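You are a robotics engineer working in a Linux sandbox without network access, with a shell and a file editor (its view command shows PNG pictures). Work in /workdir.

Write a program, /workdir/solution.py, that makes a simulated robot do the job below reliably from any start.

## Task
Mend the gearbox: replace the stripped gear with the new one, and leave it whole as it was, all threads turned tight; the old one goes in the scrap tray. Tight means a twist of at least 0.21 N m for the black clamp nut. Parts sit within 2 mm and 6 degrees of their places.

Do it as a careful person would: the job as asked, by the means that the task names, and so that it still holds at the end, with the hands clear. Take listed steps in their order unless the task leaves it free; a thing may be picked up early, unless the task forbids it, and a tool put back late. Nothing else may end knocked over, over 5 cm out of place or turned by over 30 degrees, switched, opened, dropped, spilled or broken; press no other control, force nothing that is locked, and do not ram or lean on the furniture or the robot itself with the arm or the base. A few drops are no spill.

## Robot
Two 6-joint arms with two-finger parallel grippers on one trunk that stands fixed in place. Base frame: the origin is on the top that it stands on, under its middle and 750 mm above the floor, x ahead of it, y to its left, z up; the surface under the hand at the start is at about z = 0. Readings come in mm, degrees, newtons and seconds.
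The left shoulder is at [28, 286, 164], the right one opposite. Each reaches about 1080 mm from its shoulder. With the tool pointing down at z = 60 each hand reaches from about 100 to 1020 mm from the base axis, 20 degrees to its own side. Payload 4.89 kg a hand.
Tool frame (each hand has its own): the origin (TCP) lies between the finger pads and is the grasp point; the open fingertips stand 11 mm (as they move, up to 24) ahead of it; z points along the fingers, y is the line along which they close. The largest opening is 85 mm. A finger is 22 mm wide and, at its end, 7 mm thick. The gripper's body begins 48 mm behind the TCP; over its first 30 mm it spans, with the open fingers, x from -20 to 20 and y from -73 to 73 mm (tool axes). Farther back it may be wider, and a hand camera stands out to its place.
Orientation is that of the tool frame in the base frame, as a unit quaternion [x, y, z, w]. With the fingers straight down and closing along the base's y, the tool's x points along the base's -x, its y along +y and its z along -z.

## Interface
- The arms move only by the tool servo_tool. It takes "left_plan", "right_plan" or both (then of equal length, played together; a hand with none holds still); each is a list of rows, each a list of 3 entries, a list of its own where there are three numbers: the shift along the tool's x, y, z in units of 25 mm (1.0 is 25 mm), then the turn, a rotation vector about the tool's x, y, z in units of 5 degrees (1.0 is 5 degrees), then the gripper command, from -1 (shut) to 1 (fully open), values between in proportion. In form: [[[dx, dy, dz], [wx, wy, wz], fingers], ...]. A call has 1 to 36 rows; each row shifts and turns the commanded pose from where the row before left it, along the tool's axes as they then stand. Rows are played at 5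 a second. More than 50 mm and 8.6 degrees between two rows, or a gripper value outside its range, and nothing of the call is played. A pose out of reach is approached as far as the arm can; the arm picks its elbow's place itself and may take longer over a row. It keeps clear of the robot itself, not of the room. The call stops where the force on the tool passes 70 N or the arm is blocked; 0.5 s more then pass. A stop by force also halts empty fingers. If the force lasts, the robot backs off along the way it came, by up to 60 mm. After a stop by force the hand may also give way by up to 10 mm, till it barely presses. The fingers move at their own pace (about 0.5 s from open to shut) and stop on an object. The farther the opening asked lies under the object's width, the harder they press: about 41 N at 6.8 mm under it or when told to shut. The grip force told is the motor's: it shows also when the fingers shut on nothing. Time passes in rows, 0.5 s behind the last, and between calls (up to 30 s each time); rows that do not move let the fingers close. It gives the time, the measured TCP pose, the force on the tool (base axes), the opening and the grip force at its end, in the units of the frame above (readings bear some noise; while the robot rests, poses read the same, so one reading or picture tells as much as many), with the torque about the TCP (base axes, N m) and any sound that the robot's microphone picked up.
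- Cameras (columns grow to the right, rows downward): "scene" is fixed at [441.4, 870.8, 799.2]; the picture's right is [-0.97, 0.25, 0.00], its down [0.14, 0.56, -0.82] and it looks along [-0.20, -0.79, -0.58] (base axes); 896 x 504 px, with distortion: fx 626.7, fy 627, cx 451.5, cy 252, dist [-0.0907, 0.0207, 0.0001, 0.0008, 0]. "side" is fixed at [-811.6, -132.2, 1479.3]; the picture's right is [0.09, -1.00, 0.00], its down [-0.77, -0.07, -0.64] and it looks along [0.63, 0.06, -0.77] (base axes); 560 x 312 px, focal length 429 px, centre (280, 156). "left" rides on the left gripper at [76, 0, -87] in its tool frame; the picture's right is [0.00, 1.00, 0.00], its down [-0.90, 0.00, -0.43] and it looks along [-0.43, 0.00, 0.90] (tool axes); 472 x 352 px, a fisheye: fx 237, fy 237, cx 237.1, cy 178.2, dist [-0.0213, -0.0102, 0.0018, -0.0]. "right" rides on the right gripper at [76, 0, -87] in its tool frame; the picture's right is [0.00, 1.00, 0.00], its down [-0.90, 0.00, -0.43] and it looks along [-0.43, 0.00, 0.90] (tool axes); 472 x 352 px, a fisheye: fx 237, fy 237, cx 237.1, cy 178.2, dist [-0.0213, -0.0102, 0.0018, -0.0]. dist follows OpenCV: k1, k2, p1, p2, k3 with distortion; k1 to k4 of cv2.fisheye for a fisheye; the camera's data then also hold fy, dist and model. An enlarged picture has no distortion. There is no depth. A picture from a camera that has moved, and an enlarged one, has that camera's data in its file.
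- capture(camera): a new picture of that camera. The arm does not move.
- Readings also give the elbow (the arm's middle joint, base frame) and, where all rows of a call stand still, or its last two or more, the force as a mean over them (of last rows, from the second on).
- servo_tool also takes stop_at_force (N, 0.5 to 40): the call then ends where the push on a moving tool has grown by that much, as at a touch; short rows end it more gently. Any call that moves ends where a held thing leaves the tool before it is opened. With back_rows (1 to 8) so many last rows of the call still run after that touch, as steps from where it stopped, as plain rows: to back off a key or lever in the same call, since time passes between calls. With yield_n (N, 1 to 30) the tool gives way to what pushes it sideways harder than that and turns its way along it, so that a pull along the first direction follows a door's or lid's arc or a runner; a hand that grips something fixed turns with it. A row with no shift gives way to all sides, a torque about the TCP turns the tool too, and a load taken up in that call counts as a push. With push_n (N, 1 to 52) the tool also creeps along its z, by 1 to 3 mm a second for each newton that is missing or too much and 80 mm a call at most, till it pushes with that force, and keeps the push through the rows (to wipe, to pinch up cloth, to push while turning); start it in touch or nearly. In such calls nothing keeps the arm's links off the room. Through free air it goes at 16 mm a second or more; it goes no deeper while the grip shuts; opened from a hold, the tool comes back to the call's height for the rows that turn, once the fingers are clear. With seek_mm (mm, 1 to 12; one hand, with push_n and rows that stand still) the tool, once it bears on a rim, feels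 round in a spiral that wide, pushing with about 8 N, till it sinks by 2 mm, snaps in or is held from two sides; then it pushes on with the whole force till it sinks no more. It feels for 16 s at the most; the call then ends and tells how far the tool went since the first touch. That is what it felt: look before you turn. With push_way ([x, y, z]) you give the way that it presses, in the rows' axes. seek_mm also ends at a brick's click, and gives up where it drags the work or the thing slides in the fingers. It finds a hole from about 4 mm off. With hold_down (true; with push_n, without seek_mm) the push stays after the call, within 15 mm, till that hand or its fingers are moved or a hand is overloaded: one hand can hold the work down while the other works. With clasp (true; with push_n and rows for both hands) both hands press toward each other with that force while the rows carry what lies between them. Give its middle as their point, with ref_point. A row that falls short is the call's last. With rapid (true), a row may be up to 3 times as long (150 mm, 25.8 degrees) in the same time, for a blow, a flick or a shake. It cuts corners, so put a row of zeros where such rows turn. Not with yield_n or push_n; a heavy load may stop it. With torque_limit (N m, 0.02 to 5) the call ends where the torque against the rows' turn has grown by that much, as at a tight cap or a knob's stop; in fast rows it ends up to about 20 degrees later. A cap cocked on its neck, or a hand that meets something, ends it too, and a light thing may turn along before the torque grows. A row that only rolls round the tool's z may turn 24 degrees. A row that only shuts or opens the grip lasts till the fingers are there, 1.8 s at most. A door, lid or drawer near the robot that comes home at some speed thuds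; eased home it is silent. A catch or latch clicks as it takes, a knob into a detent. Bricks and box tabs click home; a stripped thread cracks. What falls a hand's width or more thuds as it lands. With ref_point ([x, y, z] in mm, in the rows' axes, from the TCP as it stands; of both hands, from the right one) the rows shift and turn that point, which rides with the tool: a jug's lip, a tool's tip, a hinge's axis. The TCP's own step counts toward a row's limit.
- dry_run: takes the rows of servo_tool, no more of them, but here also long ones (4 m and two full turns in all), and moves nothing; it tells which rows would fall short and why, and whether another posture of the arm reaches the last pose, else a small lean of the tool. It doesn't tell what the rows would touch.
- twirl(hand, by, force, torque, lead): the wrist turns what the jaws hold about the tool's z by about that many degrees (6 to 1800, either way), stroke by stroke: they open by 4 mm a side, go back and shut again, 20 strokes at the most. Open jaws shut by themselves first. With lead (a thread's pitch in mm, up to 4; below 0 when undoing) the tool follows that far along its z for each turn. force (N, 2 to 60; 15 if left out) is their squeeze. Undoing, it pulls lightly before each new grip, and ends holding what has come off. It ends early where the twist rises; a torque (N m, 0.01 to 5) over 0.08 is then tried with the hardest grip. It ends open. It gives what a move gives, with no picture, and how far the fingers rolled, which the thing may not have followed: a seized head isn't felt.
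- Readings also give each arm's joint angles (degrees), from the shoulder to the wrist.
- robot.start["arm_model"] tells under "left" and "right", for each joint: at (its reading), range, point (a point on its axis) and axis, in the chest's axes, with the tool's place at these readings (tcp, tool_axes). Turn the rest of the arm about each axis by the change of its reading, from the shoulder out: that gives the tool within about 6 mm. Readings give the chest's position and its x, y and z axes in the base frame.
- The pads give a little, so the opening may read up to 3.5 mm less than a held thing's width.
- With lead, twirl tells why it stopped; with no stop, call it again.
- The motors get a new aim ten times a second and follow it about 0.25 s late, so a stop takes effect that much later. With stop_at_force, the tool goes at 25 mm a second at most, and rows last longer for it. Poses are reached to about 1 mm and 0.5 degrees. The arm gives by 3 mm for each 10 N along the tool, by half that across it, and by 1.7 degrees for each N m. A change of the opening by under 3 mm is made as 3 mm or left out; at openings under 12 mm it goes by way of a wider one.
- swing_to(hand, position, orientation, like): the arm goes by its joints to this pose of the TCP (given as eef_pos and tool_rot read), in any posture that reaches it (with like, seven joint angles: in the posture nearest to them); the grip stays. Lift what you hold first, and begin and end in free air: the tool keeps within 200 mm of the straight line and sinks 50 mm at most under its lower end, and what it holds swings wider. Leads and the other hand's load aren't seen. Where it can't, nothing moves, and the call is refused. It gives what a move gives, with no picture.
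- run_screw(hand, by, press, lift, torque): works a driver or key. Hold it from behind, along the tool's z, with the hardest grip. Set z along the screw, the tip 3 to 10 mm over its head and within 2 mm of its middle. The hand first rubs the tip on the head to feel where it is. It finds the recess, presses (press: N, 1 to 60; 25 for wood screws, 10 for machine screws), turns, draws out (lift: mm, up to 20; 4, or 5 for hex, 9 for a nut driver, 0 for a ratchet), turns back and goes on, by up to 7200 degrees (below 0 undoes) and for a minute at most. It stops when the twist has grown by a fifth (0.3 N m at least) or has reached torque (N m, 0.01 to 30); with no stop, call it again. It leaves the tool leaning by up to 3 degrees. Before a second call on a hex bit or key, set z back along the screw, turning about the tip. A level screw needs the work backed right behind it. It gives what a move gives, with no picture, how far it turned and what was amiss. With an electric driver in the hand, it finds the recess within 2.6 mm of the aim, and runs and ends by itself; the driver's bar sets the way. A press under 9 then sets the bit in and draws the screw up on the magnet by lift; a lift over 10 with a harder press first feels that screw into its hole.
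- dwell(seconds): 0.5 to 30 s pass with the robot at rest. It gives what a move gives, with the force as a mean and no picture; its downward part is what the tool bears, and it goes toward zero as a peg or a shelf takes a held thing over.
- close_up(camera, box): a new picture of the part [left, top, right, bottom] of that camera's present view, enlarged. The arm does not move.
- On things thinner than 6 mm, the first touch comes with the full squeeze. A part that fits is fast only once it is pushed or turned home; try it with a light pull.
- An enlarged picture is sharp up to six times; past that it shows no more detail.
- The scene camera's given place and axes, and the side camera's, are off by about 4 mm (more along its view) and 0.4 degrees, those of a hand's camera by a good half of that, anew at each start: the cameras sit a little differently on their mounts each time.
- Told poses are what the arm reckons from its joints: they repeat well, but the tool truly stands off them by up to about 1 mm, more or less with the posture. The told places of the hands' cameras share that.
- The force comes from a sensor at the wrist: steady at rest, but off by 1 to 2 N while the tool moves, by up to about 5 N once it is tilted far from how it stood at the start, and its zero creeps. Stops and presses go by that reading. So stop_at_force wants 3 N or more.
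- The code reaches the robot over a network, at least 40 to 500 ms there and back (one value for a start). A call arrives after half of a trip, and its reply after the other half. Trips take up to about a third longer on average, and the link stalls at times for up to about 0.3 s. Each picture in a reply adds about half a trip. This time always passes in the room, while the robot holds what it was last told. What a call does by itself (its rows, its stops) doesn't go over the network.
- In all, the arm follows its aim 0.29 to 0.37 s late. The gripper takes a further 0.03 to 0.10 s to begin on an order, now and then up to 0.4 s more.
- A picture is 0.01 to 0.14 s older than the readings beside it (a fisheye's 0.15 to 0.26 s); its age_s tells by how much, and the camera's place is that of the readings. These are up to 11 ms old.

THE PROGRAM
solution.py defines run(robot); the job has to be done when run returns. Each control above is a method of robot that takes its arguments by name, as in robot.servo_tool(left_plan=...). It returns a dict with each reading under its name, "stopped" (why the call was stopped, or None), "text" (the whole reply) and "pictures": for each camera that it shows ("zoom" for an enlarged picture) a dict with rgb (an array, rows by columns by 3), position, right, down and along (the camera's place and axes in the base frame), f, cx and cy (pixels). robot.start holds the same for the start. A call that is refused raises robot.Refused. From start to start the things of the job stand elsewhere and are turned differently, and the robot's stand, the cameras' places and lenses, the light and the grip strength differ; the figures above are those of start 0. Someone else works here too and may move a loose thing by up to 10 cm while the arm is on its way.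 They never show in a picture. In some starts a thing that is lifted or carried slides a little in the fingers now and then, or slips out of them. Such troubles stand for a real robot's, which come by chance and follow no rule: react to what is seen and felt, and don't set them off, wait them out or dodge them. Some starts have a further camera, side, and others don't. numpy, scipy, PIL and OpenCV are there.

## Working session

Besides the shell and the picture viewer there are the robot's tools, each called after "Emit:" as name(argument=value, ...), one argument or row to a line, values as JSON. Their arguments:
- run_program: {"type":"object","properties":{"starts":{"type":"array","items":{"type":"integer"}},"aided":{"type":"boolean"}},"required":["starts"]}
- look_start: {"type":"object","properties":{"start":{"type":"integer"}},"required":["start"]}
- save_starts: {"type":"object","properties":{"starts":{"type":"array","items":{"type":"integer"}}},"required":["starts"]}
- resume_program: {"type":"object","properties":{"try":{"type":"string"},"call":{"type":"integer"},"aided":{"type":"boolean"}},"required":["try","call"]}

Start 0 reads:
time: 0.0
left_eef_pos: [535.5, 169.7, 295.1]
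left_tool_rot: [-0.001, 1.0, 0.0, 0.0]
left_wrist_force: [0.0, 0.0, 0.0]
left_wrist_torque: [0.0, 0.0, 0.0]
left_opening: 85.2
left_finger_force: 0.0
left_joint angles: [13.3, 4.3, 0.0, 93.1, 97.4, 90.0, 13.4]
left_elbow: [89.0, 406.1, 587.8]
right_eef_pos: [490.7, -272.3, 350.9]
right_tool_rot: [-0.001, 1.0, 0.0, 0.001]
right_wrist_force: [0.0, 0.0, 0.0]
right_wrist_torque: [0.0, 0.0, 0.0]
right_opening: 85.2
right_finger_force: 0.1
right_joint angles: [1.8, -7.8, 0.0, 96.6, 89.0, 90.0, 1.8]
right_elbow: [2.0, -415.0, 585.0]
chest position: [0.2, 0.1, 164.0]
chest axes: [[1.0, 0.0, 0.0], [0.0, 1.0, 0.0], [0.0, 0.0, 1.0]]
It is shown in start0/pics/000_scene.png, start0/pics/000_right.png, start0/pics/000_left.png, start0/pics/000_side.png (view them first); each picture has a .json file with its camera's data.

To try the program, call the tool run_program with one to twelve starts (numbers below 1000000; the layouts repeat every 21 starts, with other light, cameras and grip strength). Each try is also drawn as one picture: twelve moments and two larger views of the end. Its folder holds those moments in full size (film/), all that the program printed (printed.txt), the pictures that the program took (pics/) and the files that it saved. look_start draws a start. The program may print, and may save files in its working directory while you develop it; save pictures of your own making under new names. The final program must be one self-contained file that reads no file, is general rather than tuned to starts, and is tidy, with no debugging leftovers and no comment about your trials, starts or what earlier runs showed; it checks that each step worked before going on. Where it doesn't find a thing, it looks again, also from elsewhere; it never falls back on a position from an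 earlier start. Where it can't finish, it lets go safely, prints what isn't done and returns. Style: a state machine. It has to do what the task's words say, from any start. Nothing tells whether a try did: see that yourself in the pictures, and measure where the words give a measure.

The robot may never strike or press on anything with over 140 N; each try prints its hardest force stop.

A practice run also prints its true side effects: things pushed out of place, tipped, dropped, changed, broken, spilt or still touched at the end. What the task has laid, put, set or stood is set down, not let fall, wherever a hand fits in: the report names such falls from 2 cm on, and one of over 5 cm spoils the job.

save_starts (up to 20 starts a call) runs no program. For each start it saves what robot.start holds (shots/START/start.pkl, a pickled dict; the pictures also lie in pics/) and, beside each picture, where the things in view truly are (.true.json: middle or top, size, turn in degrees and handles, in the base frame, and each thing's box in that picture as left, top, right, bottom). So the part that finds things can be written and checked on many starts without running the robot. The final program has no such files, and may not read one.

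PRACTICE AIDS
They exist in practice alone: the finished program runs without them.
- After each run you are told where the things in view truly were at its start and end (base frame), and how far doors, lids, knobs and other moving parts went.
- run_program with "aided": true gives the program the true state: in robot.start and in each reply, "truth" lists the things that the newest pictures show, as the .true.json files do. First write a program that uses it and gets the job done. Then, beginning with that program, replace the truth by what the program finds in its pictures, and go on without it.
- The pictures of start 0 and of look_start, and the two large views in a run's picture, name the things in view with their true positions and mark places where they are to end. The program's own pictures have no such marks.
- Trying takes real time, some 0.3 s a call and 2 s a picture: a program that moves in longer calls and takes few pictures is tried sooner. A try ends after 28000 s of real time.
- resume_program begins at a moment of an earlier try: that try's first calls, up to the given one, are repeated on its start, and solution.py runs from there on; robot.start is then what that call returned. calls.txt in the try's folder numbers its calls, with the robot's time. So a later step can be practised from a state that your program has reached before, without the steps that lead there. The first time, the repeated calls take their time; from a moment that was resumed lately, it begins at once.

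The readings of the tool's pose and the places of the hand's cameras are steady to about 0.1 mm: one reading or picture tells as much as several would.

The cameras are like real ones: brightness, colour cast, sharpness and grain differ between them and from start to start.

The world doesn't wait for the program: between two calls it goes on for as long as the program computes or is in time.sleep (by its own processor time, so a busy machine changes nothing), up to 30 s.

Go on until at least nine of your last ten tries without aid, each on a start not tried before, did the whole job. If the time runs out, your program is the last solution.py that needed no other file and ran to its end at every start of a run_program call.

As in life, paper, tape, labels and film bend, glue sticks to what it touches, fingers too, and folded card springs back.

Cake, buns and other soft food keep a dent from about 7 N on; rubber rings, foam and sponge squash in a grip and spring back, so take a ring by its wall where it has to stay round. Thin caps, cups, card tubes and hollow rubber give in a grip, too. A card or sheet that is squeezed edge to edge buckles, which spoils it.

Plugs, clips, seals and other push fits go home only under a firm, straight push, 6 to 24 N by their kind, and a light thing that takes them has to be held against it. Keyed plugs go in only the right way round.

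```bash
cd /workdir; ls -laR . | head -50; for f in start0/pics/*.json; do echo $f; cat $f; echo; done; nproc; python3 -V
```

```text
.:
total 16
drwxr-xr-x  4 agent agent 4096 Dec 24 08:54 .
drwxr-xr-x 22 root  root  4096 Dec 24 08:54 ..
drwxr-xr-x  2 agent agent 4096 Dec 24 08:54 pics
drwxr-xr-x  3 agent agent 4096 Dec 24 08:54 start0

./pics:
total 8
drwxr-xr-x 2 agent agent 4096 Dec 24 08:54 .
drwxr-xr-x 4 agent agent 4096 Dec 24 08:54 ..

./start0:
total 12
drwxr-xr-x 3 agent agent 4096 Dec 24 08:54 .
drwxr-xr-x 4 agent agent 4096 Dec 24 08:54 ..
drwxr-xr-x 2 agent agent 4096 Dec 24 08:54 pics

./start0/pics:
total 1412
drwxr-xr-x 2 agent agent   4096 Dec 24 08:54 .
drwxr-xr-x 3 agent agent   4096 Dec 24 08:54 ..
-rw-r--r-- 1 agent agent    269 Jan  1  1970 000_left.json
-rw-r--r-- 1 agent agent 237654 Jan  1  1970 000_left.png
-rw-r--r-- 1 agent agent    269 Jan  1  1970 000_right.json
-rw-r--r-- 1 agent agent 268166 Jan  1  1970 000_right.png
-rw-r--r-- 1 agent agent    273 Jan  1  1970 000_scene.json
-rw-r--r-- 1 agent agent 666449 Jan  1  1970 000_scene.png
-rw-r--r-- 1 agent agent    197 Jan  1  1970 000_side.json
-rw-r--r-- 1 agent agent 237642 Jan  1  1970 000_side.png
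start0/pics/000_left.json
{"position": [459.9, 169.1, 381.6], "right": [-0.0017, 1.0, -0.0014], "down": [0.9029, 0.0021, 0.4298], "along": [0.4298, -0.0006, -0.9029], "f": 237.0, "cx": 237.1, "cy": 178.2, "fy": 237.0, "dist": [-0.0213, -0.0102, 0.0018, -0.0], "model": "fisheye", "age_s": 0.213}
start0/pics/000_right.json
{"position": [414.1, -271.9, 437.6], "right": [-0.0016, 1.0, -0.0005], "down": [0.9019, 0.0017, 0.4319], "along": [0.4319, 0.0002, -0.9019], "f": 237.0, "cx": 237.1, "cy": 178.2, "fy": 237.0, "dist": [-0.0213, -0.0102, 0.0018, -0.0], "model": "fisheye", "age_s": 0.244}
start0/pics/000_scene.json
{"position": [441.4, 870.8, 799.2], "right": [-0.9687, 0.2482, 0.0], "down": [0.1436, 0.5603, -0.8157], "along": [-0.2024, -0.7902, -0.5784], "f": 626.7, "cx": 451.5, "cy": 252.0, "fy": 627.0, "dist": [-0.0907, 0.0207, 0.0001, 0.0008, 0], "model": "radial", "age_s": 0.037}
start0/pics/000_side.json
{"position": [-811.6, -132.2, 1479.3], "right": [0.0934, -0.9956, 0.0], "down": [-0.7673, -0.072, -0.6373], "along": [0.6345, 0.0595, -0.7706], "f": 428.6, "cx": 280.0, "cy": 156.0, "age_s": 0.048}
2
Python 3.13.15
```

View /workdir/start0/pics/000_scene.png

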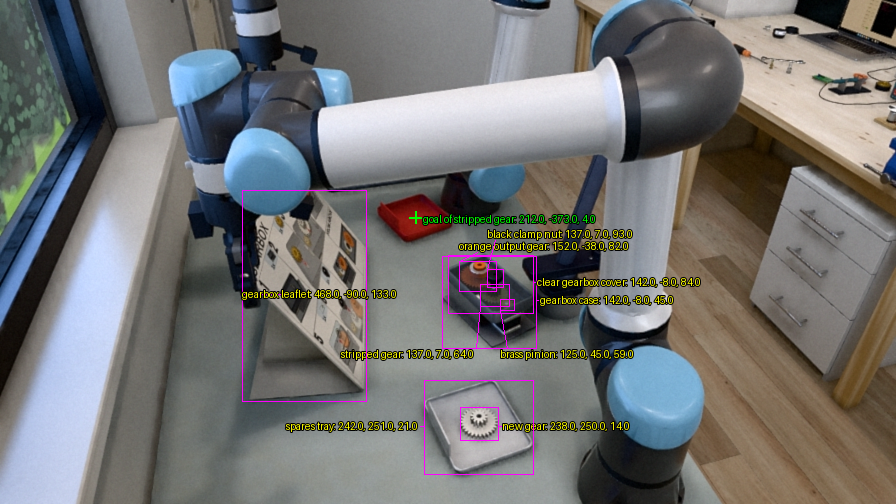

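View /workdir/start0/pics/000_right.png

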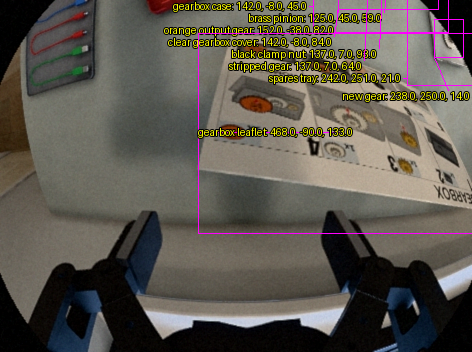

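View /workdir/start0/pics/000_left.png

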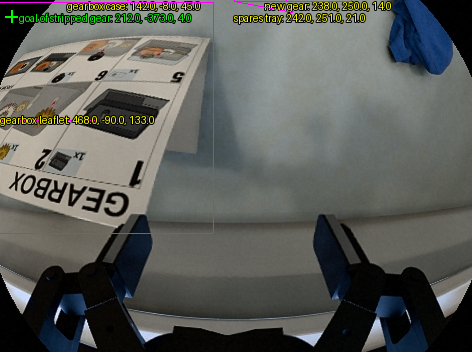

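View /workdir/start0/pics/000_side.png

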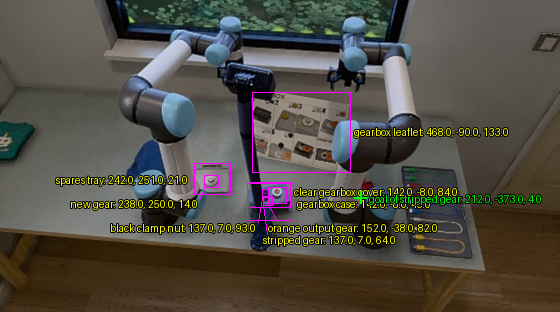

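Emit:
save_starts(
  starts=[0,1,2,3,4,5,6,7,8,9,10,11,12,13,14,15,16,17,18,19],
)

```text
shots/0: start.pkl, pics/000_scene.true.json, pics/000_right.true.json, pics/000_left.true.json, pics/000_side.true.json
shots/1: start.pkl, pics/000_scene.true.json, pics/000_right.true.json, pics/000_left.true.json, pics/000_side.true.json
shots/2: start.pkl, pics/000_scene.true.json, pics/000_right.true.json, pics/000_left.true.json, pics/000_side.true.json
shots/3: start.pkl, pics/000_scene.true.json, pics/000_right.true.json, pics/000_left.true.json, pics/000_side.true.json
shots/4: start.pkl, pics/000_scene.true.json, pics/000_right.true.json, pics/000_left.true.json, pics/000_side.true.json
shots/5: start.pkl, pics/000_scene.true.json, pics/000_right.true.json, pics/000_left.true.json, pics/000_side.true.json
shots/6: start.pkl, pics/000_scene.true.json, pics/000_right.true.json, pics/000_left.true.json, pics/000_side.true.json
shots/7: start.pkl, pics/000_scene.true.json, pics/000_right.true.json, pics/000_left.true.json, pics/000_side.true.json
shots/8: start.pkl, pics/000_scene.true.json, pics/000_right.true.json, pics/000_left.true.json, pics/000_side.true.json
shots/9: start.pkl, pics/000_scene.true.json, pics/000_right.true.json, pics/000_left.true.json, pics/000_side.true.json
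shots/10: start.pkl, pics/000_scene.true.json, pics/000_right.true.json, pics/000_left.true.json, pics/000_side.true.json
shots/11: start.pkl, pics/000_scene.true.json, pics/000_right.true.json, pics/000_left.true.json, pics/000_side.true.json
shots/12: start.pkl, pics/000_scene.true.json, pics/000_right.true.json, pics/000_left.true.json, pics/000_side.true.json
shots/13: start.pkl, pics/000_scene.true.json, pics/000_right.true.json, pics/000_left.true.json, pics/000_side.true.json
shots/14: start.pkl, pics/000_scene.true.json, pics/000_right.true.json, pics/000_left.true.json, pics/000_side.true.json
shots/15: start.pkl, pics/000_scene.true.json, pics/000_right.true.json, pics/000_left.true.json, pics/000_side.true.json
shots/16: start.pkl, pics/000_scene.true.json, pics/000_right.true.json, pics/000_left.true.json, pics/000_side.true.json
shots/17: start.pkl, pics/000_scene.true.json, pics/000_right.true.json, pics/000_left.true.json, pics/000_side.true.json
shots/18: start.pkl, pics/000_scene.true.json, pics/000_right.true.json, pics/000_left.true.json, pics/000_side.true.json
shots/19: start.pkl, pics/000_scene.true.json, pics/000_right.true.json, pics/000_left.true.json, pics/000_side.true.json
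```

Emit:
save_starts(
  starts=[20,21,22,23,24,25,26,27,28,29,30,31,32,33,34,35,36,37,38,39],
)

```text
shots/20: start.pkl, pics/000_scene.true.json, pics/000_right.true.json, pics/000_left.true.json, pics/000_side.true.json
shots/21: start.pkl, pics/000_scene.true.json, pics/000_right.true.json, pics/000_left.true.json, pics/000_side.true.json
shots/22: start.pkl, pics/000_scene.true.json, pics/000_right.true.json, pics/000_left.true.json, pics/000_side.true.json
shots/23: start.pkl, pics/000_scene.true.json, pics/000_right.true.json, pics/000_left.true.json, pics/000_side.true.json
shots/24: start.pkl, pics/000_scene.true.json, pics/000_right.true.json, pics/000_left.true.json, pics/000_side.true.json
shots/25: start.pkl, pics/000_scene.true.json, pics/000_right.true.json, pics/000_left.true.json, pics/000_side.true.json
shots/26: start.pkl, pics/000_scene.true.json, pics/000_right.true.json, pics/000_left.true.json, pics/000_side.true.json
shots/27: start.pkl, pics/000_scene.true.json, pics/000_right.true.json, pics/000_left.true.json, pics/000_side.true.json
shots/28: start.pkl, pics/000_scene.true.json, pics/000_right.true.json, pics/000_left.true.json, pics/000_side.true.json
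shots/29: start.pkl, pics/000_scene.true.json, pics/000_right.true.json, pics/000_left.true.json, pics/000_side.true.json
shots/30: start.pkl, pics/000_scene.true.json, pics/000_right.true.json, pics/000_left.true.json, pics/000_side.true.json
shots/31: start.pkl, pics/000_scene.true.json, pics/000_right.true.json, pics/000_left.true.json, pics/000_side.true.json
shots/32: start.pkl, pics/000_scene.true.json, pics/000_right.true.json, pics/000_left.true.json, pics/000_side.true.json
shots/33: start.pkl, pics/000_scene.true.json, pics/000_right.true.json, pics/000_left.true.json, pics/000_side.true.json
shots/34: start.pkl, pics/000_scene.true.json, pics/000_right.true.json, pics/000_left.true.json, pics/000_side.true.json
shots/35: start.pkl, pics/000_scene.true.json, pics/000_right.true.json, pics/000_left.true.json, pics/000_side.true.json
shots/36: start.pkl, pics/000_scene.true.json, pics/000_right.true.json, pics/000_left.true.json, pics/000_side.true.json
shots/37: start.pkl, pics/000_scene.true.json, pics/000_right.true.json, pics/000_left.true.json, pics/000_side.true.json
shots/38: start.pkl, pics/000_scene.true.json, pics/000_right.true.json, pics/000_left.true.json, pics/000_side.true.json
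shots/39: start.pkl, pics/000_scene.true.json, pics/000_right.true.json, pics/000_left.true.json, pics/000_side.true.json
```

```bash
cd /workdir; ls shots/0/pics; cat shots/0/pics/000_scene.true.json; echo; cat shots/0/pics/000_side.true.json; echo; python3 -c "
import pickle
d=pickle.load(open('shots/0/start.pkl','rb'))
for k,v in d.items():
    if k=='pictures':
        for c,p in v.items(): print(c,{a:(b if a!='rgb' else b.shape) for a,b in p.items()})
    else: print(k,repr(v))
"; pip list 2>/dev/null; free -g
```

```text
000_left.json
000_left.png
000_left.true.json
000_right.json
000_right.png
000_right.true.json
000_scene.json
000_scene.png
000_scene.true.json
000_side.json
000_side.png
000_side.true.json
{"time_s": 0.0, "things": [{"name": "gearbox case", "centre": [142.0, -8.0, 45.0], "size": [170.0, 104.0, 90.0], "yaw": -72.0, "tilt": 0, "foot_top_z": [0.0, 90.0], "box": [442, 256, 536, 348]}, {"name": "brass pinion", "centre": [125.0, 45.0, 59.0], "size": [27.0, 27.0, 10.0], "yaw": -72.0, "tilt": 0, "foot_top_z": [54.0, 64.0], "box": [500, 299, 514, 310]}, {"name": "new gear", "centre": [238.0, 250.0, 14.0], "size": [59.0, 59.0, 20.0], "yaw": -83.0, "tilt": 0, "foot_top_z": [4.0, 25.0], "box": [460, 407, 498, 440]}, {"name": "orange output gear", "centre": [152.0, -38.0, 82.0], "size": [75.0, 75.0, 33.0], "yaw": -72.0, "tilt": 0, "foot_top_z": [65.0, 98.0], "box": [459, 261, 496, 291]}, {"name": "clear gearbox cover", "centre": [142.0, -8.0, 84.0], "size": [156.0, 92.0, 16.0], "yaw": -72.0, "tilt": 0, "foot_top_z": [76.0, 92.0], "box": [448, 255, 533, 313]}, {"name": "black clamp nut", "centre": [137.0, 7.0, 93.0], "size": [30.0, 30.0, 26.0], "yaw": -72.0, "tilt": 0, "foot_top_z": [80.0, 106.0], "box": [487, 269, 503, 287]}, {"name": "stripped gear", "centre":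 [137.0, 7.0, 64.0], "size": [59.0, 59.0, 20.0], "yaw": -72.0, "tilt": 0, "foot_top_z": [54.0, 75.0], "box": [480, 284, 509, 306]}, {"name": "gears scrap", "top": [212.0, -373.0, 4.0], "size": [144.0, 124.0], "yaw": -73.0}, {"name": "gearbox leaflet", "centre": [468.0, -90.0, 133.0], "size": [420.0, 193.0, 265.0], "yaw": -99.0, "tilt": 0, "foot_top_z": [0.0, 265.0], "box": [242, 190, 366, 401]}, {"name": "spares tray", "centre": [242.0, 251.0, 21.0], "size": [150.0, 130.0, 41.0], "yaw": -83.0, "tilt": 0, "foot_top_z": [0.0, 41.0], "box": [424, 380, 533, 474]}]}
{"time_s": 0.0, "things": [{"name": "gearbox case", "centre": [142.0, -8.0, 45.0], "size": [170.0, 104.0, 90.0], "yaw": -72.0, "tilt": 0, "foot_top_z": [0.0, 90.0], "box": [247, 183, 293, 220]}, {"name": "brass pinion", "centre": [125.0, 45.0, 59.0], "size": [27.0, 27.0, 10.0], "yaw": -72.0, "tilt": 0, "foot_top_z": [54.0, 64.0]}, {"name": "new gear", "centre": [238.0, 250.0, 14.0], "size": [59.0, 59.0, 20.0], "yaw": -83.0, "tilt": 0, "foot_top_z": [4.0, 25.0], "box": [204, 175, 218, 187]}, {"name": "orange output gear", "centre": [152.0, -38.0, 82.0], "size": [75.0, 75.0, 33.0], "yaw": -72.0, "tilt": 0, "foot_top_z": [65.0, 98.0], "box": [268, 187, 286, 203]}, {"name": "clear gearbox cover", "centre": [142.0, -8.0, 84.0], "size": [156.0, 92.0, 16.0], "yaw": -72.0, "tilt": 0, "foot_top_z": [76.0, 92.0], "box": [249, 182, 290, 207]}, {"name": "black clamp nut", "centre": [137.0, 7.0, 93.0], "size": [30.0, 30.0, 26.0], "yaw": -72.0, "tilt": 0, "foot_top_z": [80.0, 106.0], "box": [262, 189, 269, 197]}, {"name": "stripped gear", "centre": [137.0, 7.0, 64.0], "size": [59.0, 59.0, 20.0], "yaw": -72.0, "tilt": 0, "foot_top_z": [54.0, 75.0], "box": [263, 196, 272, 205]}, {"name": "gears scrap", "top": [212.0, -373.0, 4.0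], "size": [144.0, 124.0], "yaw": -73.0}, {"name": "gearbox leaflet", "centre": [468.0, -90.0, 133.0], "size": [420.0, 193.0, 265.0], "yaw": -99.0, "tilt": 0, "foot_top_z": [0.0, 265.0], "box": [252, 92, 350, 172]}, {"name": "spares tray", "centre": [242.0, 251.0, 21.0], "size": [150.0, 130.0, 41.0], "yaw": -83.0, "tilt": 0, "foot_top_z": [0.0, 41.0], "box": [194, 163, 230, 194]}]}
stopped None
text 'time: 0.0\nleft_eef_pos: [535.5, 169.7, 295.1]\nleft_tool_rot: [-0.001, 1.0, 0.0, 0.0]\nleft_wrist_force: [0.0, 0.0, 0.0]\nleft_wrist_torque: [0.0, 0.0, 0.0]\nleft_opening: 85.2\nleft_finger_force: 0.0\nleft_joint angles: [13.3, 4.3, 0.0, 93.1, 97.4, 90.0, 13.4]\nleft_elbow: [89.0, 406.1, 587.8]\nright_eef_pos: [490.7, -272.3, 350.9]\nright_tool_rot: [-0.001, 1.0, 0.0, 0.001]\nright_wrist_force: [0.0, 0.0, 0.0]\nright_wrist_torque: [0.0, 0.0, 0.0]\nright_opening: 85.2\nright_finger_force: 0.1\nright_joint angles: [1.8, -7.8, 0.0, 96.6, 89.0, 90.0, 1.8]\nright_elbow: [2.0, -415.0, 585.0]\nchest position: [0.2, 0.1, 164.0]\nchest axes: [[1.0, 0.0, 0.0], [0.0, 1.0, 0.0], [0.0, 0.0, 1.0]]'
time 0.0
left_eef_pos [535.5, 169.7, 295.1]
left_tool_rot [-0.001, 1.0, 0.0, 0.0]
left_wrist_force [0.0, 0.0, 0.0]
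left_wrist_torque [0.0, 0.0, 0.0]
left_opening 85.2
left_finger_force 0.0
left_joint angles [13.3, 4.3, 0.0, 93.1, 97.4, 90.0, 13.4]
left_elbow [89.0, 406.1, 587.8]
right_eef_pos [490.7, -272.3, 350.9]
right_tool_rot [-0.001, 1.0, 0.0, 0.001]
right_wrist_force [0.0, 0.0, 0.0]
right_wrist_torque [0.0, 0.0, 0.0]
right_opening 85.2
right_finger_force 0.1
right_joint angles [1.8, -7.8, 0.0, 96.6, 89.0, 90.0, 1.8]
right_elbow [2.0, -415.0, 585.0]
chest position [0.2, 0.1, 164.0]
chest axes [[1.0, 0.0, 0.0], [0.0, 1.0, 0.0], [0.0, 0.0, 1.0]]
scene {'position': array([441.4, 870.8, 799.2]), 'right': array([-0.9687,  0.2482,  0.    ]), 'down': array([ 0.1436,  0.5603, -0.8157]), 'along': array([-0.2024, -0.7902, -0.5784]), 'f': 626.7, 'cx': 451.5, 'cy': 252.0, 'fy': 627.0, 'dist': array([-0.0907,  0.0207,  0.0001,  0.0008,  0.    ]), 'model': 'radial', 'age_s': 0.037, 'rgb': (504, 896, 3)}
right {'position': array([ 414.1, -271.9,  437.6]), 'right': array([-1.6e-03,  1.0e+00, -5.0e-04]), 'down': array([0.9019, 0.0017, 0.4319]), 'along': array([ 4.319e-01,  2.000e-04, -9.019e-01]), 'f': 237.0, 'cx': 237.1, 'cy': 178.2, 'fy': 237.0, 'dist': array([-0.0213, -0.0102,  0.0018, -0.    ]), 'model': 'fisheye', 'age_s': 0.244, 'rgb': (352, 472, 3)}
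left {'position': array([459.9, 169.1, 381.6]), 'right': array([-0.0017,  1.    , -0.0014]), 'down': array([0.9029, 0.0021, 0.4298]), 'along': array([ 4.298e-01, -6.000e-04, -9.029e-01]), 'f': 237.0, 'cx': 237.1, 'cy': 178.2, 'fy': 237.0, 'dist': array([-0.0213, -0.0102,  0.0018, -0.    ]), 'model': 'fisheye', 'age_s': 0.213, 'rgb': (352, 472, 3)}
side {'position': array([-811.6, -132.2, 1479.3]), 'right': array([ 0.0934, -0.9956,  0.    ]), 'down': array([-0.7673, -0.072 , -0.6373]), 'along': array([ 0.6345,  0.0595, -0.7706]), 'f': 428.6, 'cx': 280.0, 'cy': 156.0, 'age_s': 0.048, 'rgb': (312, 560, 3)}
arm_model {'left': {'at': [13.31, 4.28, 0.0, 93.14, 97.39, 89.97, 13.39], 'range': [[-170.0, 170.0], [-95.0, 112.0], [0.0, 0.0], [2.0, 164.0], [-66.0, 273.0], [-170.0, 170.0], [-175.0, 175.0]], 'point': [[60.0, 420.0, 0.0], [28.2, 285.7, 0.0], [28.2, 285.7, 0.0], [89.2, 405.9, 423.9], [467.5, 316.4, 373.3], [438.3, 192.8, 373.3], [535.5, 169.7, 273.2]], 'axis': [[0.0, 0.0, -1.0], [0.2303, 0.9731, 0.0], [0.0, 0.0, 0.0], [0.2303, 0.9731, 0.0], [-0.2303, -0.9731, 0.0], [0.9731, -0.2303, -0.0004], [0.0005, 0.0003, 1.0]], 'slides': [False, False, False, False, False, False, False], 'tcp': [535.5, 169.7, 131.2], 'tool_axes': [[-1.0, -0.0014, 0.0005], [-0.0014, 1.0, -0.0003], [-0.0005, -0.0003, -1.0]]}, 'right': {'at': [1.84, -7.76, 0.0, 96.63, 88.98, 89.99, 1.77], 'range': [[-170.0, 170.0], [-95.0, 112.0], [0.0, 0.0], [2.0, 164.0], [-66.0, 273.0], [-170.0, 170.0], [-175.0, 175.0]], 'point': [[60.0, -420.0, 0.0], [55.6, -282.1, 0.0], [55.6, -282.1, 0.0], [2.4, -414.8, 421.1], [394.2, -402.3, 428.9], [390.1, -275.3, 428.9], [490.2, -272.1, 329.0]], 'axis': [[0.0, 0.0, 1.0], [-0.032, 0.9995, 0.0], [0.0, 0.0, 0.0], [-0.032, 0.9995, 0.0], [0.032, -0.9995, 0.0], [-0.9995, -0.032, -0.0018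], [0.0018, 0.0003, -1.0]], 'slides': [False, False, False, False, False, False, False], 'tcp': [490.5, -272.1, 187.0], 'tool_axes': [[-1.0, -0.0011, -0.0018], [-0.0011, 1.0, 0.0003], [0.0018, 0.0003, -1.0]]}}
               total        used        free      shared  buff/cache   available
Mem:               3           0           3           0           0           3
Swap:              0           0           0
```

```bash
cd /workdir; python3 -c "
import json,pickle
for s in range(40):
    T={}
    for c in ['scene','side','left','right']:
        try:
            for t in json.load(open(f'shots/{s}/pics/000_{c}.true.json'))['things']: T[t['name']]=t
        except Exception as e: pass
    d=pickle.load(open(f'shots/{s}/start.pkl','rb'))
    print('==',s,list(d['pictures']),d['chest position'],d['left_eef_pos'],d['right_eef_pos'],d['pictures']['scene']['position'])
    if s<23:
      for n,t in sorted(T.items()): print('    ',n,t.get('centre',t.get('top')),t['size'],t['yaw'])
" | sed 's/\.0\b//g'; python3 -c "import cv2,scipy,numpy;print(cv2.__version__,scipy.__version__,numpy.__version__)"; python3 -c "import torch"; python3 -c "import sklearn"; python3 -c "import matplotlib"; which gcc
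```

```text
== 0 ['scene', 'right', 'left', 'side'] [0.2, 0.1, 164] [535.5, 169.7, 295.1] [490.7, -272.3, 350.9] [441.4 870.8 799.2]
     black clamp nut [137, 7, 93] [30, 30, 26] -72
     brass pinion [125, 45, 59] [27, 27, 10] -72
     clear gearbox cover [142, -8, 84] [156, 92, 16] -72
     gearbox case [142, -8, 45] [170, 104, 90] -72
     gearbox leaflet [468, -90, 133] [420, 193, 265] -99
     gears scrap [212, -373, 4] [144, 124] -73
     new gear [238, 250, 14] [59, 59, 20] -83
     orange output gear [152, -38, 82] [75, 75, 33] -72
     spares tray [242, 251, 21] [150, 130, 41] -83
     stripped gear [137, 7, 64] [59, 59, 20] -72
== 1 ['scene', 'right', 'left', 'side'] [-0.1, 0.1, 163.9] [548.4, 461.2, 281.5] [557.5, -63.2, 266.3] [ 538.9 -424.6 1088.7]
     black clamp nut [206, 70, 93] [30, 30, 26] -116
4.12.0 1.16.1 2.3.5Traceback (most recent call last):
  File "<string>", line 12, in <module>
    for n,t in sorted(T.items()): print('    ',n,t.get('centre',t.get('top')),t['size'],t['yaw'])
                                                                              ~^^^^^^^^
KeyError: 'size'
Traceback (most recent call last):
  File "<string>", line 1, in <module>
    import torch
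ModuleNotFoundError: No module named 'torch'
Traceback (most recent call last):
  File "<string>", line 1, in <module>
    import sklearn
ModuleNotFoundError: No module named 'sklearn'
Traceback (most recent call last):
  File "<string>", line 1, in <module>
    import matplotlib
ModuleNotFoundError: No module named 'matplotlib'
which: no gcc in (/usr/local/sbin:/usr/local/bin:/usr/sbin:/usr/bin:/sbin:/bin)
```

```bash
cd /workdir; cat > truth.py <<'E'
import json,pickle
def truth(s):
    T={}
    for c in ['scene','side','left','right']:
        try:
            for t in json.load(open(f'/workdir/shots/{s}/pics/000_{c}.true.json'))['things']: T.setdefault(t['name'],{}).update(t)
        except Exception as e: pass
    return T
def start(s): return pickle.load(open(f'/workdir/shots/{s}/start.pkl','rb'))
E
python3 -c "
from truth import *
for s in range(40):
    T=truth(s); d=start(s)
    print('==',s,len(d['pictures']),d['chest position'],d['left_eef_pos'],d['right_eef_pos'],d['pictures']['scene']['position'])
    if s<23:
      print('  '+'; '.join(f\"{n[:11]} {t.get('centre',t.get('top'))} {t.get('yaw')}\" for n,t in sorted(T.items())).replace(', ',','))
sz={}
for s in range(40):
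    for n,t in truth(s).items(): sz.setdefault(n,set()).add(str(t.get('size')))
print(sz)
print(truth(1))
" | sed 's/\.0\b//g'
```

```text
== 0 4 [0.2, 0.1, 164] [535.5, 169.7, 295.1] [490.7, -272.3, 350.9] [441.4 870.8 799.2]
  black clamp [137,7,93] -72; brass pinio [125,45,59] -72; clear gearb [142,-8,84] -72; gearbox cas [142,-8,45] -72; gearbox lea [468,-90,133] -99; gears scrap [212,-373,4] -73; new gear [238,250,14] -83; orange outp [152,-38,82] -72; spares tray [242,251,21] -83; stripped ge [137,7,64] -72
== 1 4 [-0.1, 0.1, 163.9] [548.4, 461.2, 281.5] [557.5, -63.2, 266.3] [ 538.9 -424.6 1088.7]
  black clamp [206,70,93] -116; blue t-shir [311,572,28] None; brass pinio [224,106,59] -116; clear gearb [199,56,84] -116; gearbox cas [199,56,45] -116; gearbox lea [435,66,133] -91; gears scrap [230,-295,4] -64; new gear [206,311,14] -89; orange outp [185,27,82] -116; stripped ge [206,70,64] -116
== 2 4 [-0.1, -0, 164] [587.2, 220.7, 355.9] [597.4, -263.2, 340.3] [312.6 998.9 881.5]
  black clamp [203,36,93] -73; brass pinio [192,75,59] -73; clear gearb [208,21,84] -73; gearbox cas [208,21,45] -73; gearbox lea [470,9,133] -85; gears scrap [203,-343,4] -94; new gear [207,235,14] -108; orange outp [218,-9,82] -73; stripped ge [203,36,64] -73
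== 3 4 [-0, 0.1, 163.9] [559.9, 31, 372.9] [396.8, -466.1, 347.8] [ 172.6 -805.6 1219.4]
  black clamp [152,-59,93] -86; blue plug [212,-648,9] -180; brass pinio [149,-19,59] -86; clear gearb [153,-75,84] -86; gearbox cas [153,-75,45] -86; gearbox lea [468,-100,133] -77; gears scrap [198,-375,4] -96; green lead [354,-748,7] None; green plug [332,-646,11] 180; new gear [205,223,14] -124; orange outp [156,-107,82] -86; red plug [250,-648,10] -180; scrap tray [198,-375,26] -96; stripped ge [152,-59,64] -86
== 4 4 [0.1, 0.1, 164] [582.9, 311.5, 349.6] [574.1, -160.8, 351.2] [-956.9 1270.6 1333.2]
  black clamp [166,32,93] -39; clear gearb [178,22,84] -39; gearbox cas [178,22,45] -39; gearbox lea [463,-37,133] -89; gears scrap [242,-329,4] -65; new gear [294,294,14] -85; orange outp [203,2,82] -39; spares tray [298,294,21] -85; stripped ge [166,32,64] -39
== 5 4 [-0, 0.1, 163.9] [560.7, 15, 348.5] [504.1, -500.9, 352.3] [485.9 819.1 770.7]
  black clamp [198,-23,93] -108; brass pinio [210,15,59] -108; clear gearb [193,-38,84] -108; gearbox cas [193,-38,45] -108; gearbox lea [445,-159,133] -91; gears scrap [212,-426,4] -77; green plug [332,-646,11] 180; new gear [217,178,14] -89; orange outp [183,-69,82] -108; red plug [294,-648,10] -180; stripped ge [198,-23,64] -108
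== 6 4 [-0, -0, 163.9] [582.1, 206.4, 302.3] [526.1, -196.6, 332.7] [  284.  -1286.7   665.5]
  black clamp [145,25,93] -59; brass pinio [124,59,59] -59; clear gearb [153,12,84] -59; gearbox cas [153,12,45] -59; gearbox lea [452,-87,133] -88; gears scrap [216,-292,4] -70; new gear [241,251,14] -94; orange outp [170,-16,82] -59; spares tray [245,251,21] -94; stripped ge [145,25,64] -59
== 7 4 [-0.1, -0.1, 164] [467.6, -83.8, 356.6] [439.5, -649.2, 294.2] [-373.   785.3 1134.7]
  black clamp [177,-137,93] -47; blue plug [212,-599,9] -180; brass pinio [149,-107,59] -47; clear gearb [188,-148,84] -47; gearbox cas [188,-148,45] -47; gearbox lea [470,-79,133] -104; gears scrap [210,-351,4] -78; green lead [354,-699,7] None; green plug [332,-597,11] 180; new gear [216,191,14] -106; orange outp [210,-171,82] -47; red lead [272,-699,7] None; red plug [250,-598,10] -180; stripped ge [177,-137,64] -47
== 8 4 [0, 0, 164.1] [466.9, -85.1, 330.4] [415.5, -507, 304.2] [-99.2 -14.3 842. ]
  black clamp [207,-164,93] -90; blue plug [212,-648,9] -180; brass pinio [207,-124,59] -90; clear gearb [207,-180,84] -90; gearbox cas [207,-180,45] -90; gearbox lea [472,-130,133] -93; gears scrap [246,-381,4] -60; green lead [354,-748,7] None; green plug [332,-646,11] 180; new gear [209,219,14] -102; orange outp [207,-212,82] -90; red plug [250,-648,10] -180; scrap tray [246,-381,26] -60; stripped ge [207,-164,64] -90
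== 9 4 [-0, 0.2, 163.9] [621.1, 171.3, 282.4] [507, -240.4, 347] [ 183.7 1137.8  829.1]
  black clamp [138,13,93] -90; brass pinio [138,53,59] -90; clear gearb [138,-3,84] -90; gearbox cas [138,-3,45] -90; gearbox lea [484,-30,133] -71; gears scrap [230,-293,4] -77; new gear [205,193,14] -80; orange outp [138,-35,82] -90; scrap tray [230,-293,26] -77; stripped ge [138,13,64] -90
== 10 4 [-0.2, -0.2, 163.9] [383.9, -59.1, 357.1] [257.8, -291, 360.9] [   11.9 -1136.   1136.5]
  black clamp [198,-286,93] -54; brass pinio [174,-253,59] -54; clear gearb [208,-298,84] -54; gearbox cas [208,-298,45] -54; gearbox lea [482,-312,133] -72; gears scrap [198,-607,4] -110; new gear [233,-20,14] -93; orange outp [227,-324,82] -54; spares tray [237,-21,21] -93; stripped ge [198,-286,64] -54
== 11 4 [0.2, 0, 163.9] [470.9, -58.4, 281.4] [454.6, -508.5, 371] [-474.2  923.  1088.9]
  black clamp [104,-151,93] -19; blue plug [212,-598,9] -180; brass pinio [66,-138,59] -19; clear gearb [119,-156,84] -19; gearbox cas [119,-156,45] -19; gearbox lea [427,-112,133] -86; gears scrap [198,-381,4] -94; green lead [354,-698,7] None; green plug [332,-596,11] 180; new gear [201,186,14] -99; orange outp [149,-167,82] -19; red plug [250,-598,10] -180; stripped ge [104,-151,64] -19
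== 12 4 [0, 0, 164] [350.6, 501.8, 332.5] [474.4, 19.2, 319.7] [1362.7 1310.9 1082. ]
  black clamp [216,435,93] 97; brass pinio [221,395,59] 97; clear gearb [214,450,84] 97; gearbox cas [214,450,45] 97; gears scrap [88,740,4] 112; new gear [93,162,14] 84; orange outp [210,482,82] 97; stripped ge [216,435,64] 97
== 13 4 [-0.1, -0.1, 164.3] [470, -68, 280.2] [433.4, -454.9, 286.2] [-540.4  740.4 1459.5]
  black clamp [248,-273,93] -97; brass pinio [253,-233,59] -97; clear gearb [246,-289,84] -97; gearbox cas [246,-289,45] -97; gearbox lea [470,-330,133] -97; gears scrap [231,-629,4] -113; new gear [214,-92,14] -86; orange outp [242,-321,82] -97; scrap tray [231,-629,26] -113; spares tray [218,-92,21] -86; stripped ge [248,-273,64] -97
== 14 4 [-0.3, -0.1, 164.2] [505.5, 243.6, 340.1] [536.9, -164.3, 315.2] [  -48.5 -1320.4   792.2]
  black clamp [180,42,93] -65; brass pinio [163,79,59] -65; clear gearb [187,28,84] -65; gearbox cas [187,28,45] -65; gearbox lea [483,45,133] -73; gears scrap [201,-312,4] -82; new gear [213,289,14] -65; orange outp [200,-1,82] -65; spares tray [217,291,21] -65; stripped ge [180,42,64] -65
== 15 4 [-0.1, 0.1, 164] [549.4, 113.5, 297.4] [481, -289.1, 370.6] [-1249.8 -1014.1  1453.4]
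  black clamp [145,-36,93] -60; brass pinio [124,-1,59] -60; clear gearb [153,-49,84] -60; gearbox cas [153,-49,45] -60; gearbox lea [414,90,133] -91; gears scrap [236,-285,4] -69; new gear [201,214,14] -76; orange outp [169,-77,82] -60; scrap tray [236,-285,26] -69; stripped ge [145,-36,64] -60
== 16 4 [-0, 0, 163.9] [491.4, 381.2, 337.9] [553.8, -89.5, 347.6] [ 435.8 1108.9  702.2]
  black clamp [192,70,93] -69; blue t-shir [311,572,28] None; brass pinio [178,107,59] -69; clear gearb [198,55,84] -69; gearbox cas [198,55,45] -69; gearbox lea [469,-62,133] -78; gears scrap [226,-281,4] -96; new gear [215,321,14] -68; orange outp [210,25,82] -69; spares tray [219,323,21] -68; stripped ge [192,70,64] -69
== 17 4 [0, -0.1, 163.8] [331.9, 339.3, 312.7] [559, -50.2, 337.2] [1525.3 1373.8  777.9]
  black clamp [472,174,93] 79; blue plug [432,649,9] 0; brass pinio [465,135,59] 79; clear gearb [475,190,84] 79; gearbox cas [475,190,45] 79; gearbox lea [181,19,133] 87; gears scrap [393,407,4] 62; green plug [268,647,11] 0; new gear [388,-149,14] 88; orange outp [481,221,82] 79; red plug [306,648,10] 0; scrap tray [393,407,26] 62; spares tray [384,-148,21] 88; stripped ge [472,174,64] 79
== 18 4 [-0.1, 0.1, 164.1] [507.5, 238.8, 359.9] [529.7, -184.8, 309.5] [ 471.8 -567.  1073.7]
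  black clamp [173,24,93] -84; brass pinio [169,64,59] -84; clear gearb [174,8,84] -84; gearbox cas [174,8,45] -84; gearbox lea [482,61,133] -79; gears scrap [235,-299,4] -84; new gear [237,217,14] -67; orange outp [177,-24,82] -84; scrap tray [235,-299,26] -84; spares tray [241,219,21] -67; stripped ge [173,24,64] -84
== 19 4 [0.1, -0.1, 164.1] [537.2, 161.6, 367.9] [527.5, -277.3, 308.9] [ 229.  -670.1 1192.2]
  black clamp [202,18,93] -107; brass pinio [213,57,59] -107; clear gearb [197,3,84] -107; gearbox cas [197,3,45] -107; gearbox lea [472,109,133] -93; gears scrap [222,-291,4] -87; green plug [332,-547,11] 180; new gear [206,229,14] -107; orange outp [188,-27,82] -107; scrap tray [222,-291,26] -87; stripped ge [202,18,64] -107
== 20 4 [0, 0.1, 163.9] [496.1, 262.7, 307] [523.1, -202.1, 371.9] [ 537.2 -288.7 1093.4]
  black clamp [253,36,93] -98; brass pinio [258,76,59] -98; clear gearb [251,20,84] -98; gearbox cas [251,20,45] -98; gearbox lea [437,66,133] -87; gears scrap [208,-291,4] -73; new gear [214,240,14] -70; orange outp [246,-11,82] -98; spares tray [218,242,21] -70; stripped ge [253,36,64] -98
== 21 4 [0.2, -0, 164] [537.3, 162.1, 349.3] [526.8, -301.8, 335.3] [ 368.6 -846.3 1483.4]
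  black clamp [137,7,93] -72; clear gearb [142,-8,84] -72; gearbox cas [142,-8,45] -72; gearbox lea [468,-89,133] -99; gears scrap [212,-373,4] -73; new gear [237,250,14] -83; orange outp [152,-38,82] -72; stripped ge [137,7,64] -72
== 22 4 [-0.1, 0.2, 164.2] [547.5, 406.2, 280.9] [541.9, -147.4, 307.3] [  488.6 -1002.    728.2]
  black clamp [206,70,93] -116; blue t-shir [311,572,28] None; brass pinio [224,106,59] -116; clear gearb [199,56,84] -116; gearbox cas [199,56,45] -116; gearbox lea [435,66,133] -91; gears scrap [230,-295,4] -64; new gear [206,311,14] -89; orange outp [185,27,82] -116; spares tray [210,311,21] -89; stripped ge [206,70,64] -116
== 23 4 [0.2, -0, 164] [530.5, 182.6, 317] [565.2, -190.2, 320.9] [363.  998.7 800.8]
== 24 4 [0, 0, 164.1] [473.7, -2.9, 299.9] [488, -461.8, 293.6] [594.4 699.2 741.9]
== 25 4 [-0.1, 0, 164.1] [603.4, 347.1, 305.8] [532, -178.1, 334.4] [  168.5 -1340.3   701.3]
== 26 4 [-0.1, 0.2, 164.2] [553.9, 87.8, 371.6] [588.3, -442.1, 316.8] [290.5 965.9 825.5]
== 27 4 [-0, 0.1, 164.2] [516.2, 219, 310.2] [503.1, -247.3, 356.3] [ 441.2 -226.1 1173. ]
== 28 4 [-0.1, -0, 163.9] [560.8, -13.8, 318.2] [432.2, -622.9, 266.7] [  45.6 1081.2  749.9]
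== 29 4 [-0.1, -0.1, 164.1] [385.7, -45.1, 338.8] [375.1, -563.1, 318] [722.6 300.6 638.3]
== 30 4 [0.1, -0.1, 164] [594.6, 200.6, 281.1] [481.3, -288.5, 345.2] [-186.8 -249.3 1497.3]
== 31 4 [0, -0.1, 163.9] [474.4, -20.8, 275.9] [242.4, -303.5, 286.9] [   87.5 -1378.7   944.9]
== 32 4 [0, -0.1, 164] [560.5, -23.9, 309.1] [357.7, -549.5, 319.5] [ -618.9 -1660.9  1178.4]
== 33 4 [0.1, -0, 164.1] [392.1, 466.3, 344.9] [387.2, 32.4, 330.8] [ 931.  1631.8  882.6]
== 34 4 [0, -0.1, 164] [384.3, -53.6, 309.3] [383.3, -484.5, 289.4] [-137.2  -68.2  851.4]
== 35 4 [-0.1, 0.1, 164] [514.5, 334.8, 305.6] [542.9, -142.3, 322.4] [ -928.2 -1180.    981.4]
== 36 4 [0.1, -0.1, 164] [607.6, 131.8, 266.5] [582.2, -486.4, 285.7] [-1318.6  -916.2  1056.3]
== 37 4 [0, 0.1, 164] [565.1, 397.8, 342.5] [543.8, -138.1, 369.9] [  -41.6 -1294.1   802.2]
== 38 4 [0.1, 0, 164] [419.7, 372.4, 365.2] [474.5, -2.5, 276.3] [1046.8 -796.  1070.8]
== 39 4 [-0.1, 0, 164] [529.5, 185.5, 372.8] [510.3, -233.4, 332.1] [   13.1 -1257.    857.6]
{'gearbox case': {'[170, 104, 90]'}, 'brass pinion': {'[27, 27, 10]'}, 'new gear': {'[59, 59, 20]'}, 'orange output gear': {'[75, 75, 33]'}, 'clear gearbox cover': {'[156, 92, 16]'}, 'black clamp nut': {'[30, 30, 26]'}, 'stripped gear': {'[59, 59, 20]'}, 'gears scrap': {'[144, 124]'}, 'gearbox leaflet': {'[420, 193, 265]'}, 'spares tray': {'[150, 130, 41]'}, 'blue t-shirt': {'None'}, 'green plug': {'[15, 13, 49]'}, 'red plug': {'[12, 12, 46]'}, 'scrap tray': {'[150, 130, 51]'}, 'blue plug': {'[17, 10, 45]'}, 'green lead': {'None'}, 'red lead': {'None'}, 'leads tray': {'[420, 230, 41]'}}
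{'gearbox case': {'name': 'gearbox case', 'centre': [199, 56, 45], 'size': [170, 104, 90], 'yaw': -116, 'tilt': 0, 'foot_top_z': [0, 90], 'box': [248, -80, 391, -14]}, 'brass pinion': {'name': 'brass pinion', 'centre': [224, 106, 59], 'size': [27, 27, 10], 'yaw': -116, 'tilt': 0, 'foot_top_z': [54, 64], 'box': [32, -24, 43, -11]}, 'new gear': {'name': 'new gear', 'centre': [206, 311, 14], 'size': [59, 59, 20], 'yaw': -89, 'tilt': 0, 'foot_top_z': [4, 25], 'box': [409, -37, 449, 1]}, 'orange output gear': {'name': 'orange output gear', 'centre': [185, 27, 82], 'size': [75, 75, 33], 'yaw': -116, 'tilt': 0, 'foot_top_z': [65, 98], 'box': [279, 180, 299, 197]}, 'clear gearbox cover': {'name': 'clear gearbox cover', 'centre': [199, 56, 84], 'size': [156, 92, 16], 'yaw': -116, 'tilt': 0, 'foot_top_z': [76, 92], 'box': [334, -67, 372, -47]}, 'black clamp nut': {'name': 'black clamp nut', 'centre': [206, 70, 93], 'size': [30, 30, 26], 'yaw': -116, 'tilt': 0, 'foot_top_z': [80, 106], 'box': [273, 177, 281, 185]}, 'stripped gear': {'name': 'stripped gear', 'centre': [206, 70, 64], 'size': [59, 59, 20], 'yaw': -116, 'tilt': 0, 'foot_top_z': [54, 75], 'box': [29, -17, 38, -7]}, 'gears scrap': {'name': 'gears scrap', 'top': [230, -295, 4], 'size': [144, 124], 'yaw': -64}, 'gearbox leaflet': {'name': 'gearbox leaflet', 'centre': [435, 66, 133], 'size': [420, 193, 265], 'yaw': -91, 'tilt': 0, 'foot_top_z': [0, 265], 'box': [57, 9, 493, 141]}, 'blue t-shirt': {'name': 'blue t-shirt', 'centre': [311, 572, 28], 'corners': [[206, 514, 17], [407, 498, 15], [406, 601, 43], [226, 672, 4]], 'top_z': 79, 'own_corners': [[252, 520, 2], [290, 608, 1], [369, 508, 1], [327, 525, 37]], 'lies_open': 0.22, 'neck': [335, 535, 29], 'box': [472, 59, 482, 79]}}
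```

```bash
cd /workdir; mkdir -p v; cat > mont.py <<'E'
import cv2,numpy as np
def mont(ims,cols,size=None,labels=None):
    if size is None: size=(ims[0].shape[1],ims[0].shape[0])
    o=[]
    for i,im in enumerate(ims):
        if im.ndim==2: im=cv2.cvtColor(im,cv2.COLOR_GRAY2BGR)
        im=cv2.resize(im,size,interpolation=cv2.INTER_AREA if size[0]<im.shape[1] else cv2.INTER_CUBIC)
        if labels is not None: cv2.putText(im,str(labels[i]),(4,16),cv2.FONT_HERSHEY_SIMPLEX,0.55,(0,255,255),2)
        o.append(im)
    while len(o)%cols: o.append(np.zeros_like(o[0]))
    return np.vstack([np.hstack(o[i:i+cols]) for i in range(0,len(o),cols)])
if __name__=='__main__':
    import sys,os
    out,cols,w=sys.argv[1],int(sys.argv[2]),int(sys.argv[3])
    fs=sys.argv[4:]
    ims=[cv2.imread(f) for f in fs]
    h=int(w*ims[0].shape[0]/ims[0].shape[1])
    cv2.imwrite(out,mont(ims,cols,(w,h),[os.path.basename(f)[:-4] for f in fs]))
E
python3 -c "
from mont import *
S=[1,4,8,10,12,13,15,17,21,29,33,38]
cv2.imwrite('v/a.jpg',mont([cv2.imread(f'shots/{s}/pics/000_scene.png') for s in S],3,(640,360),S))
"
```

```text
(no output)
```

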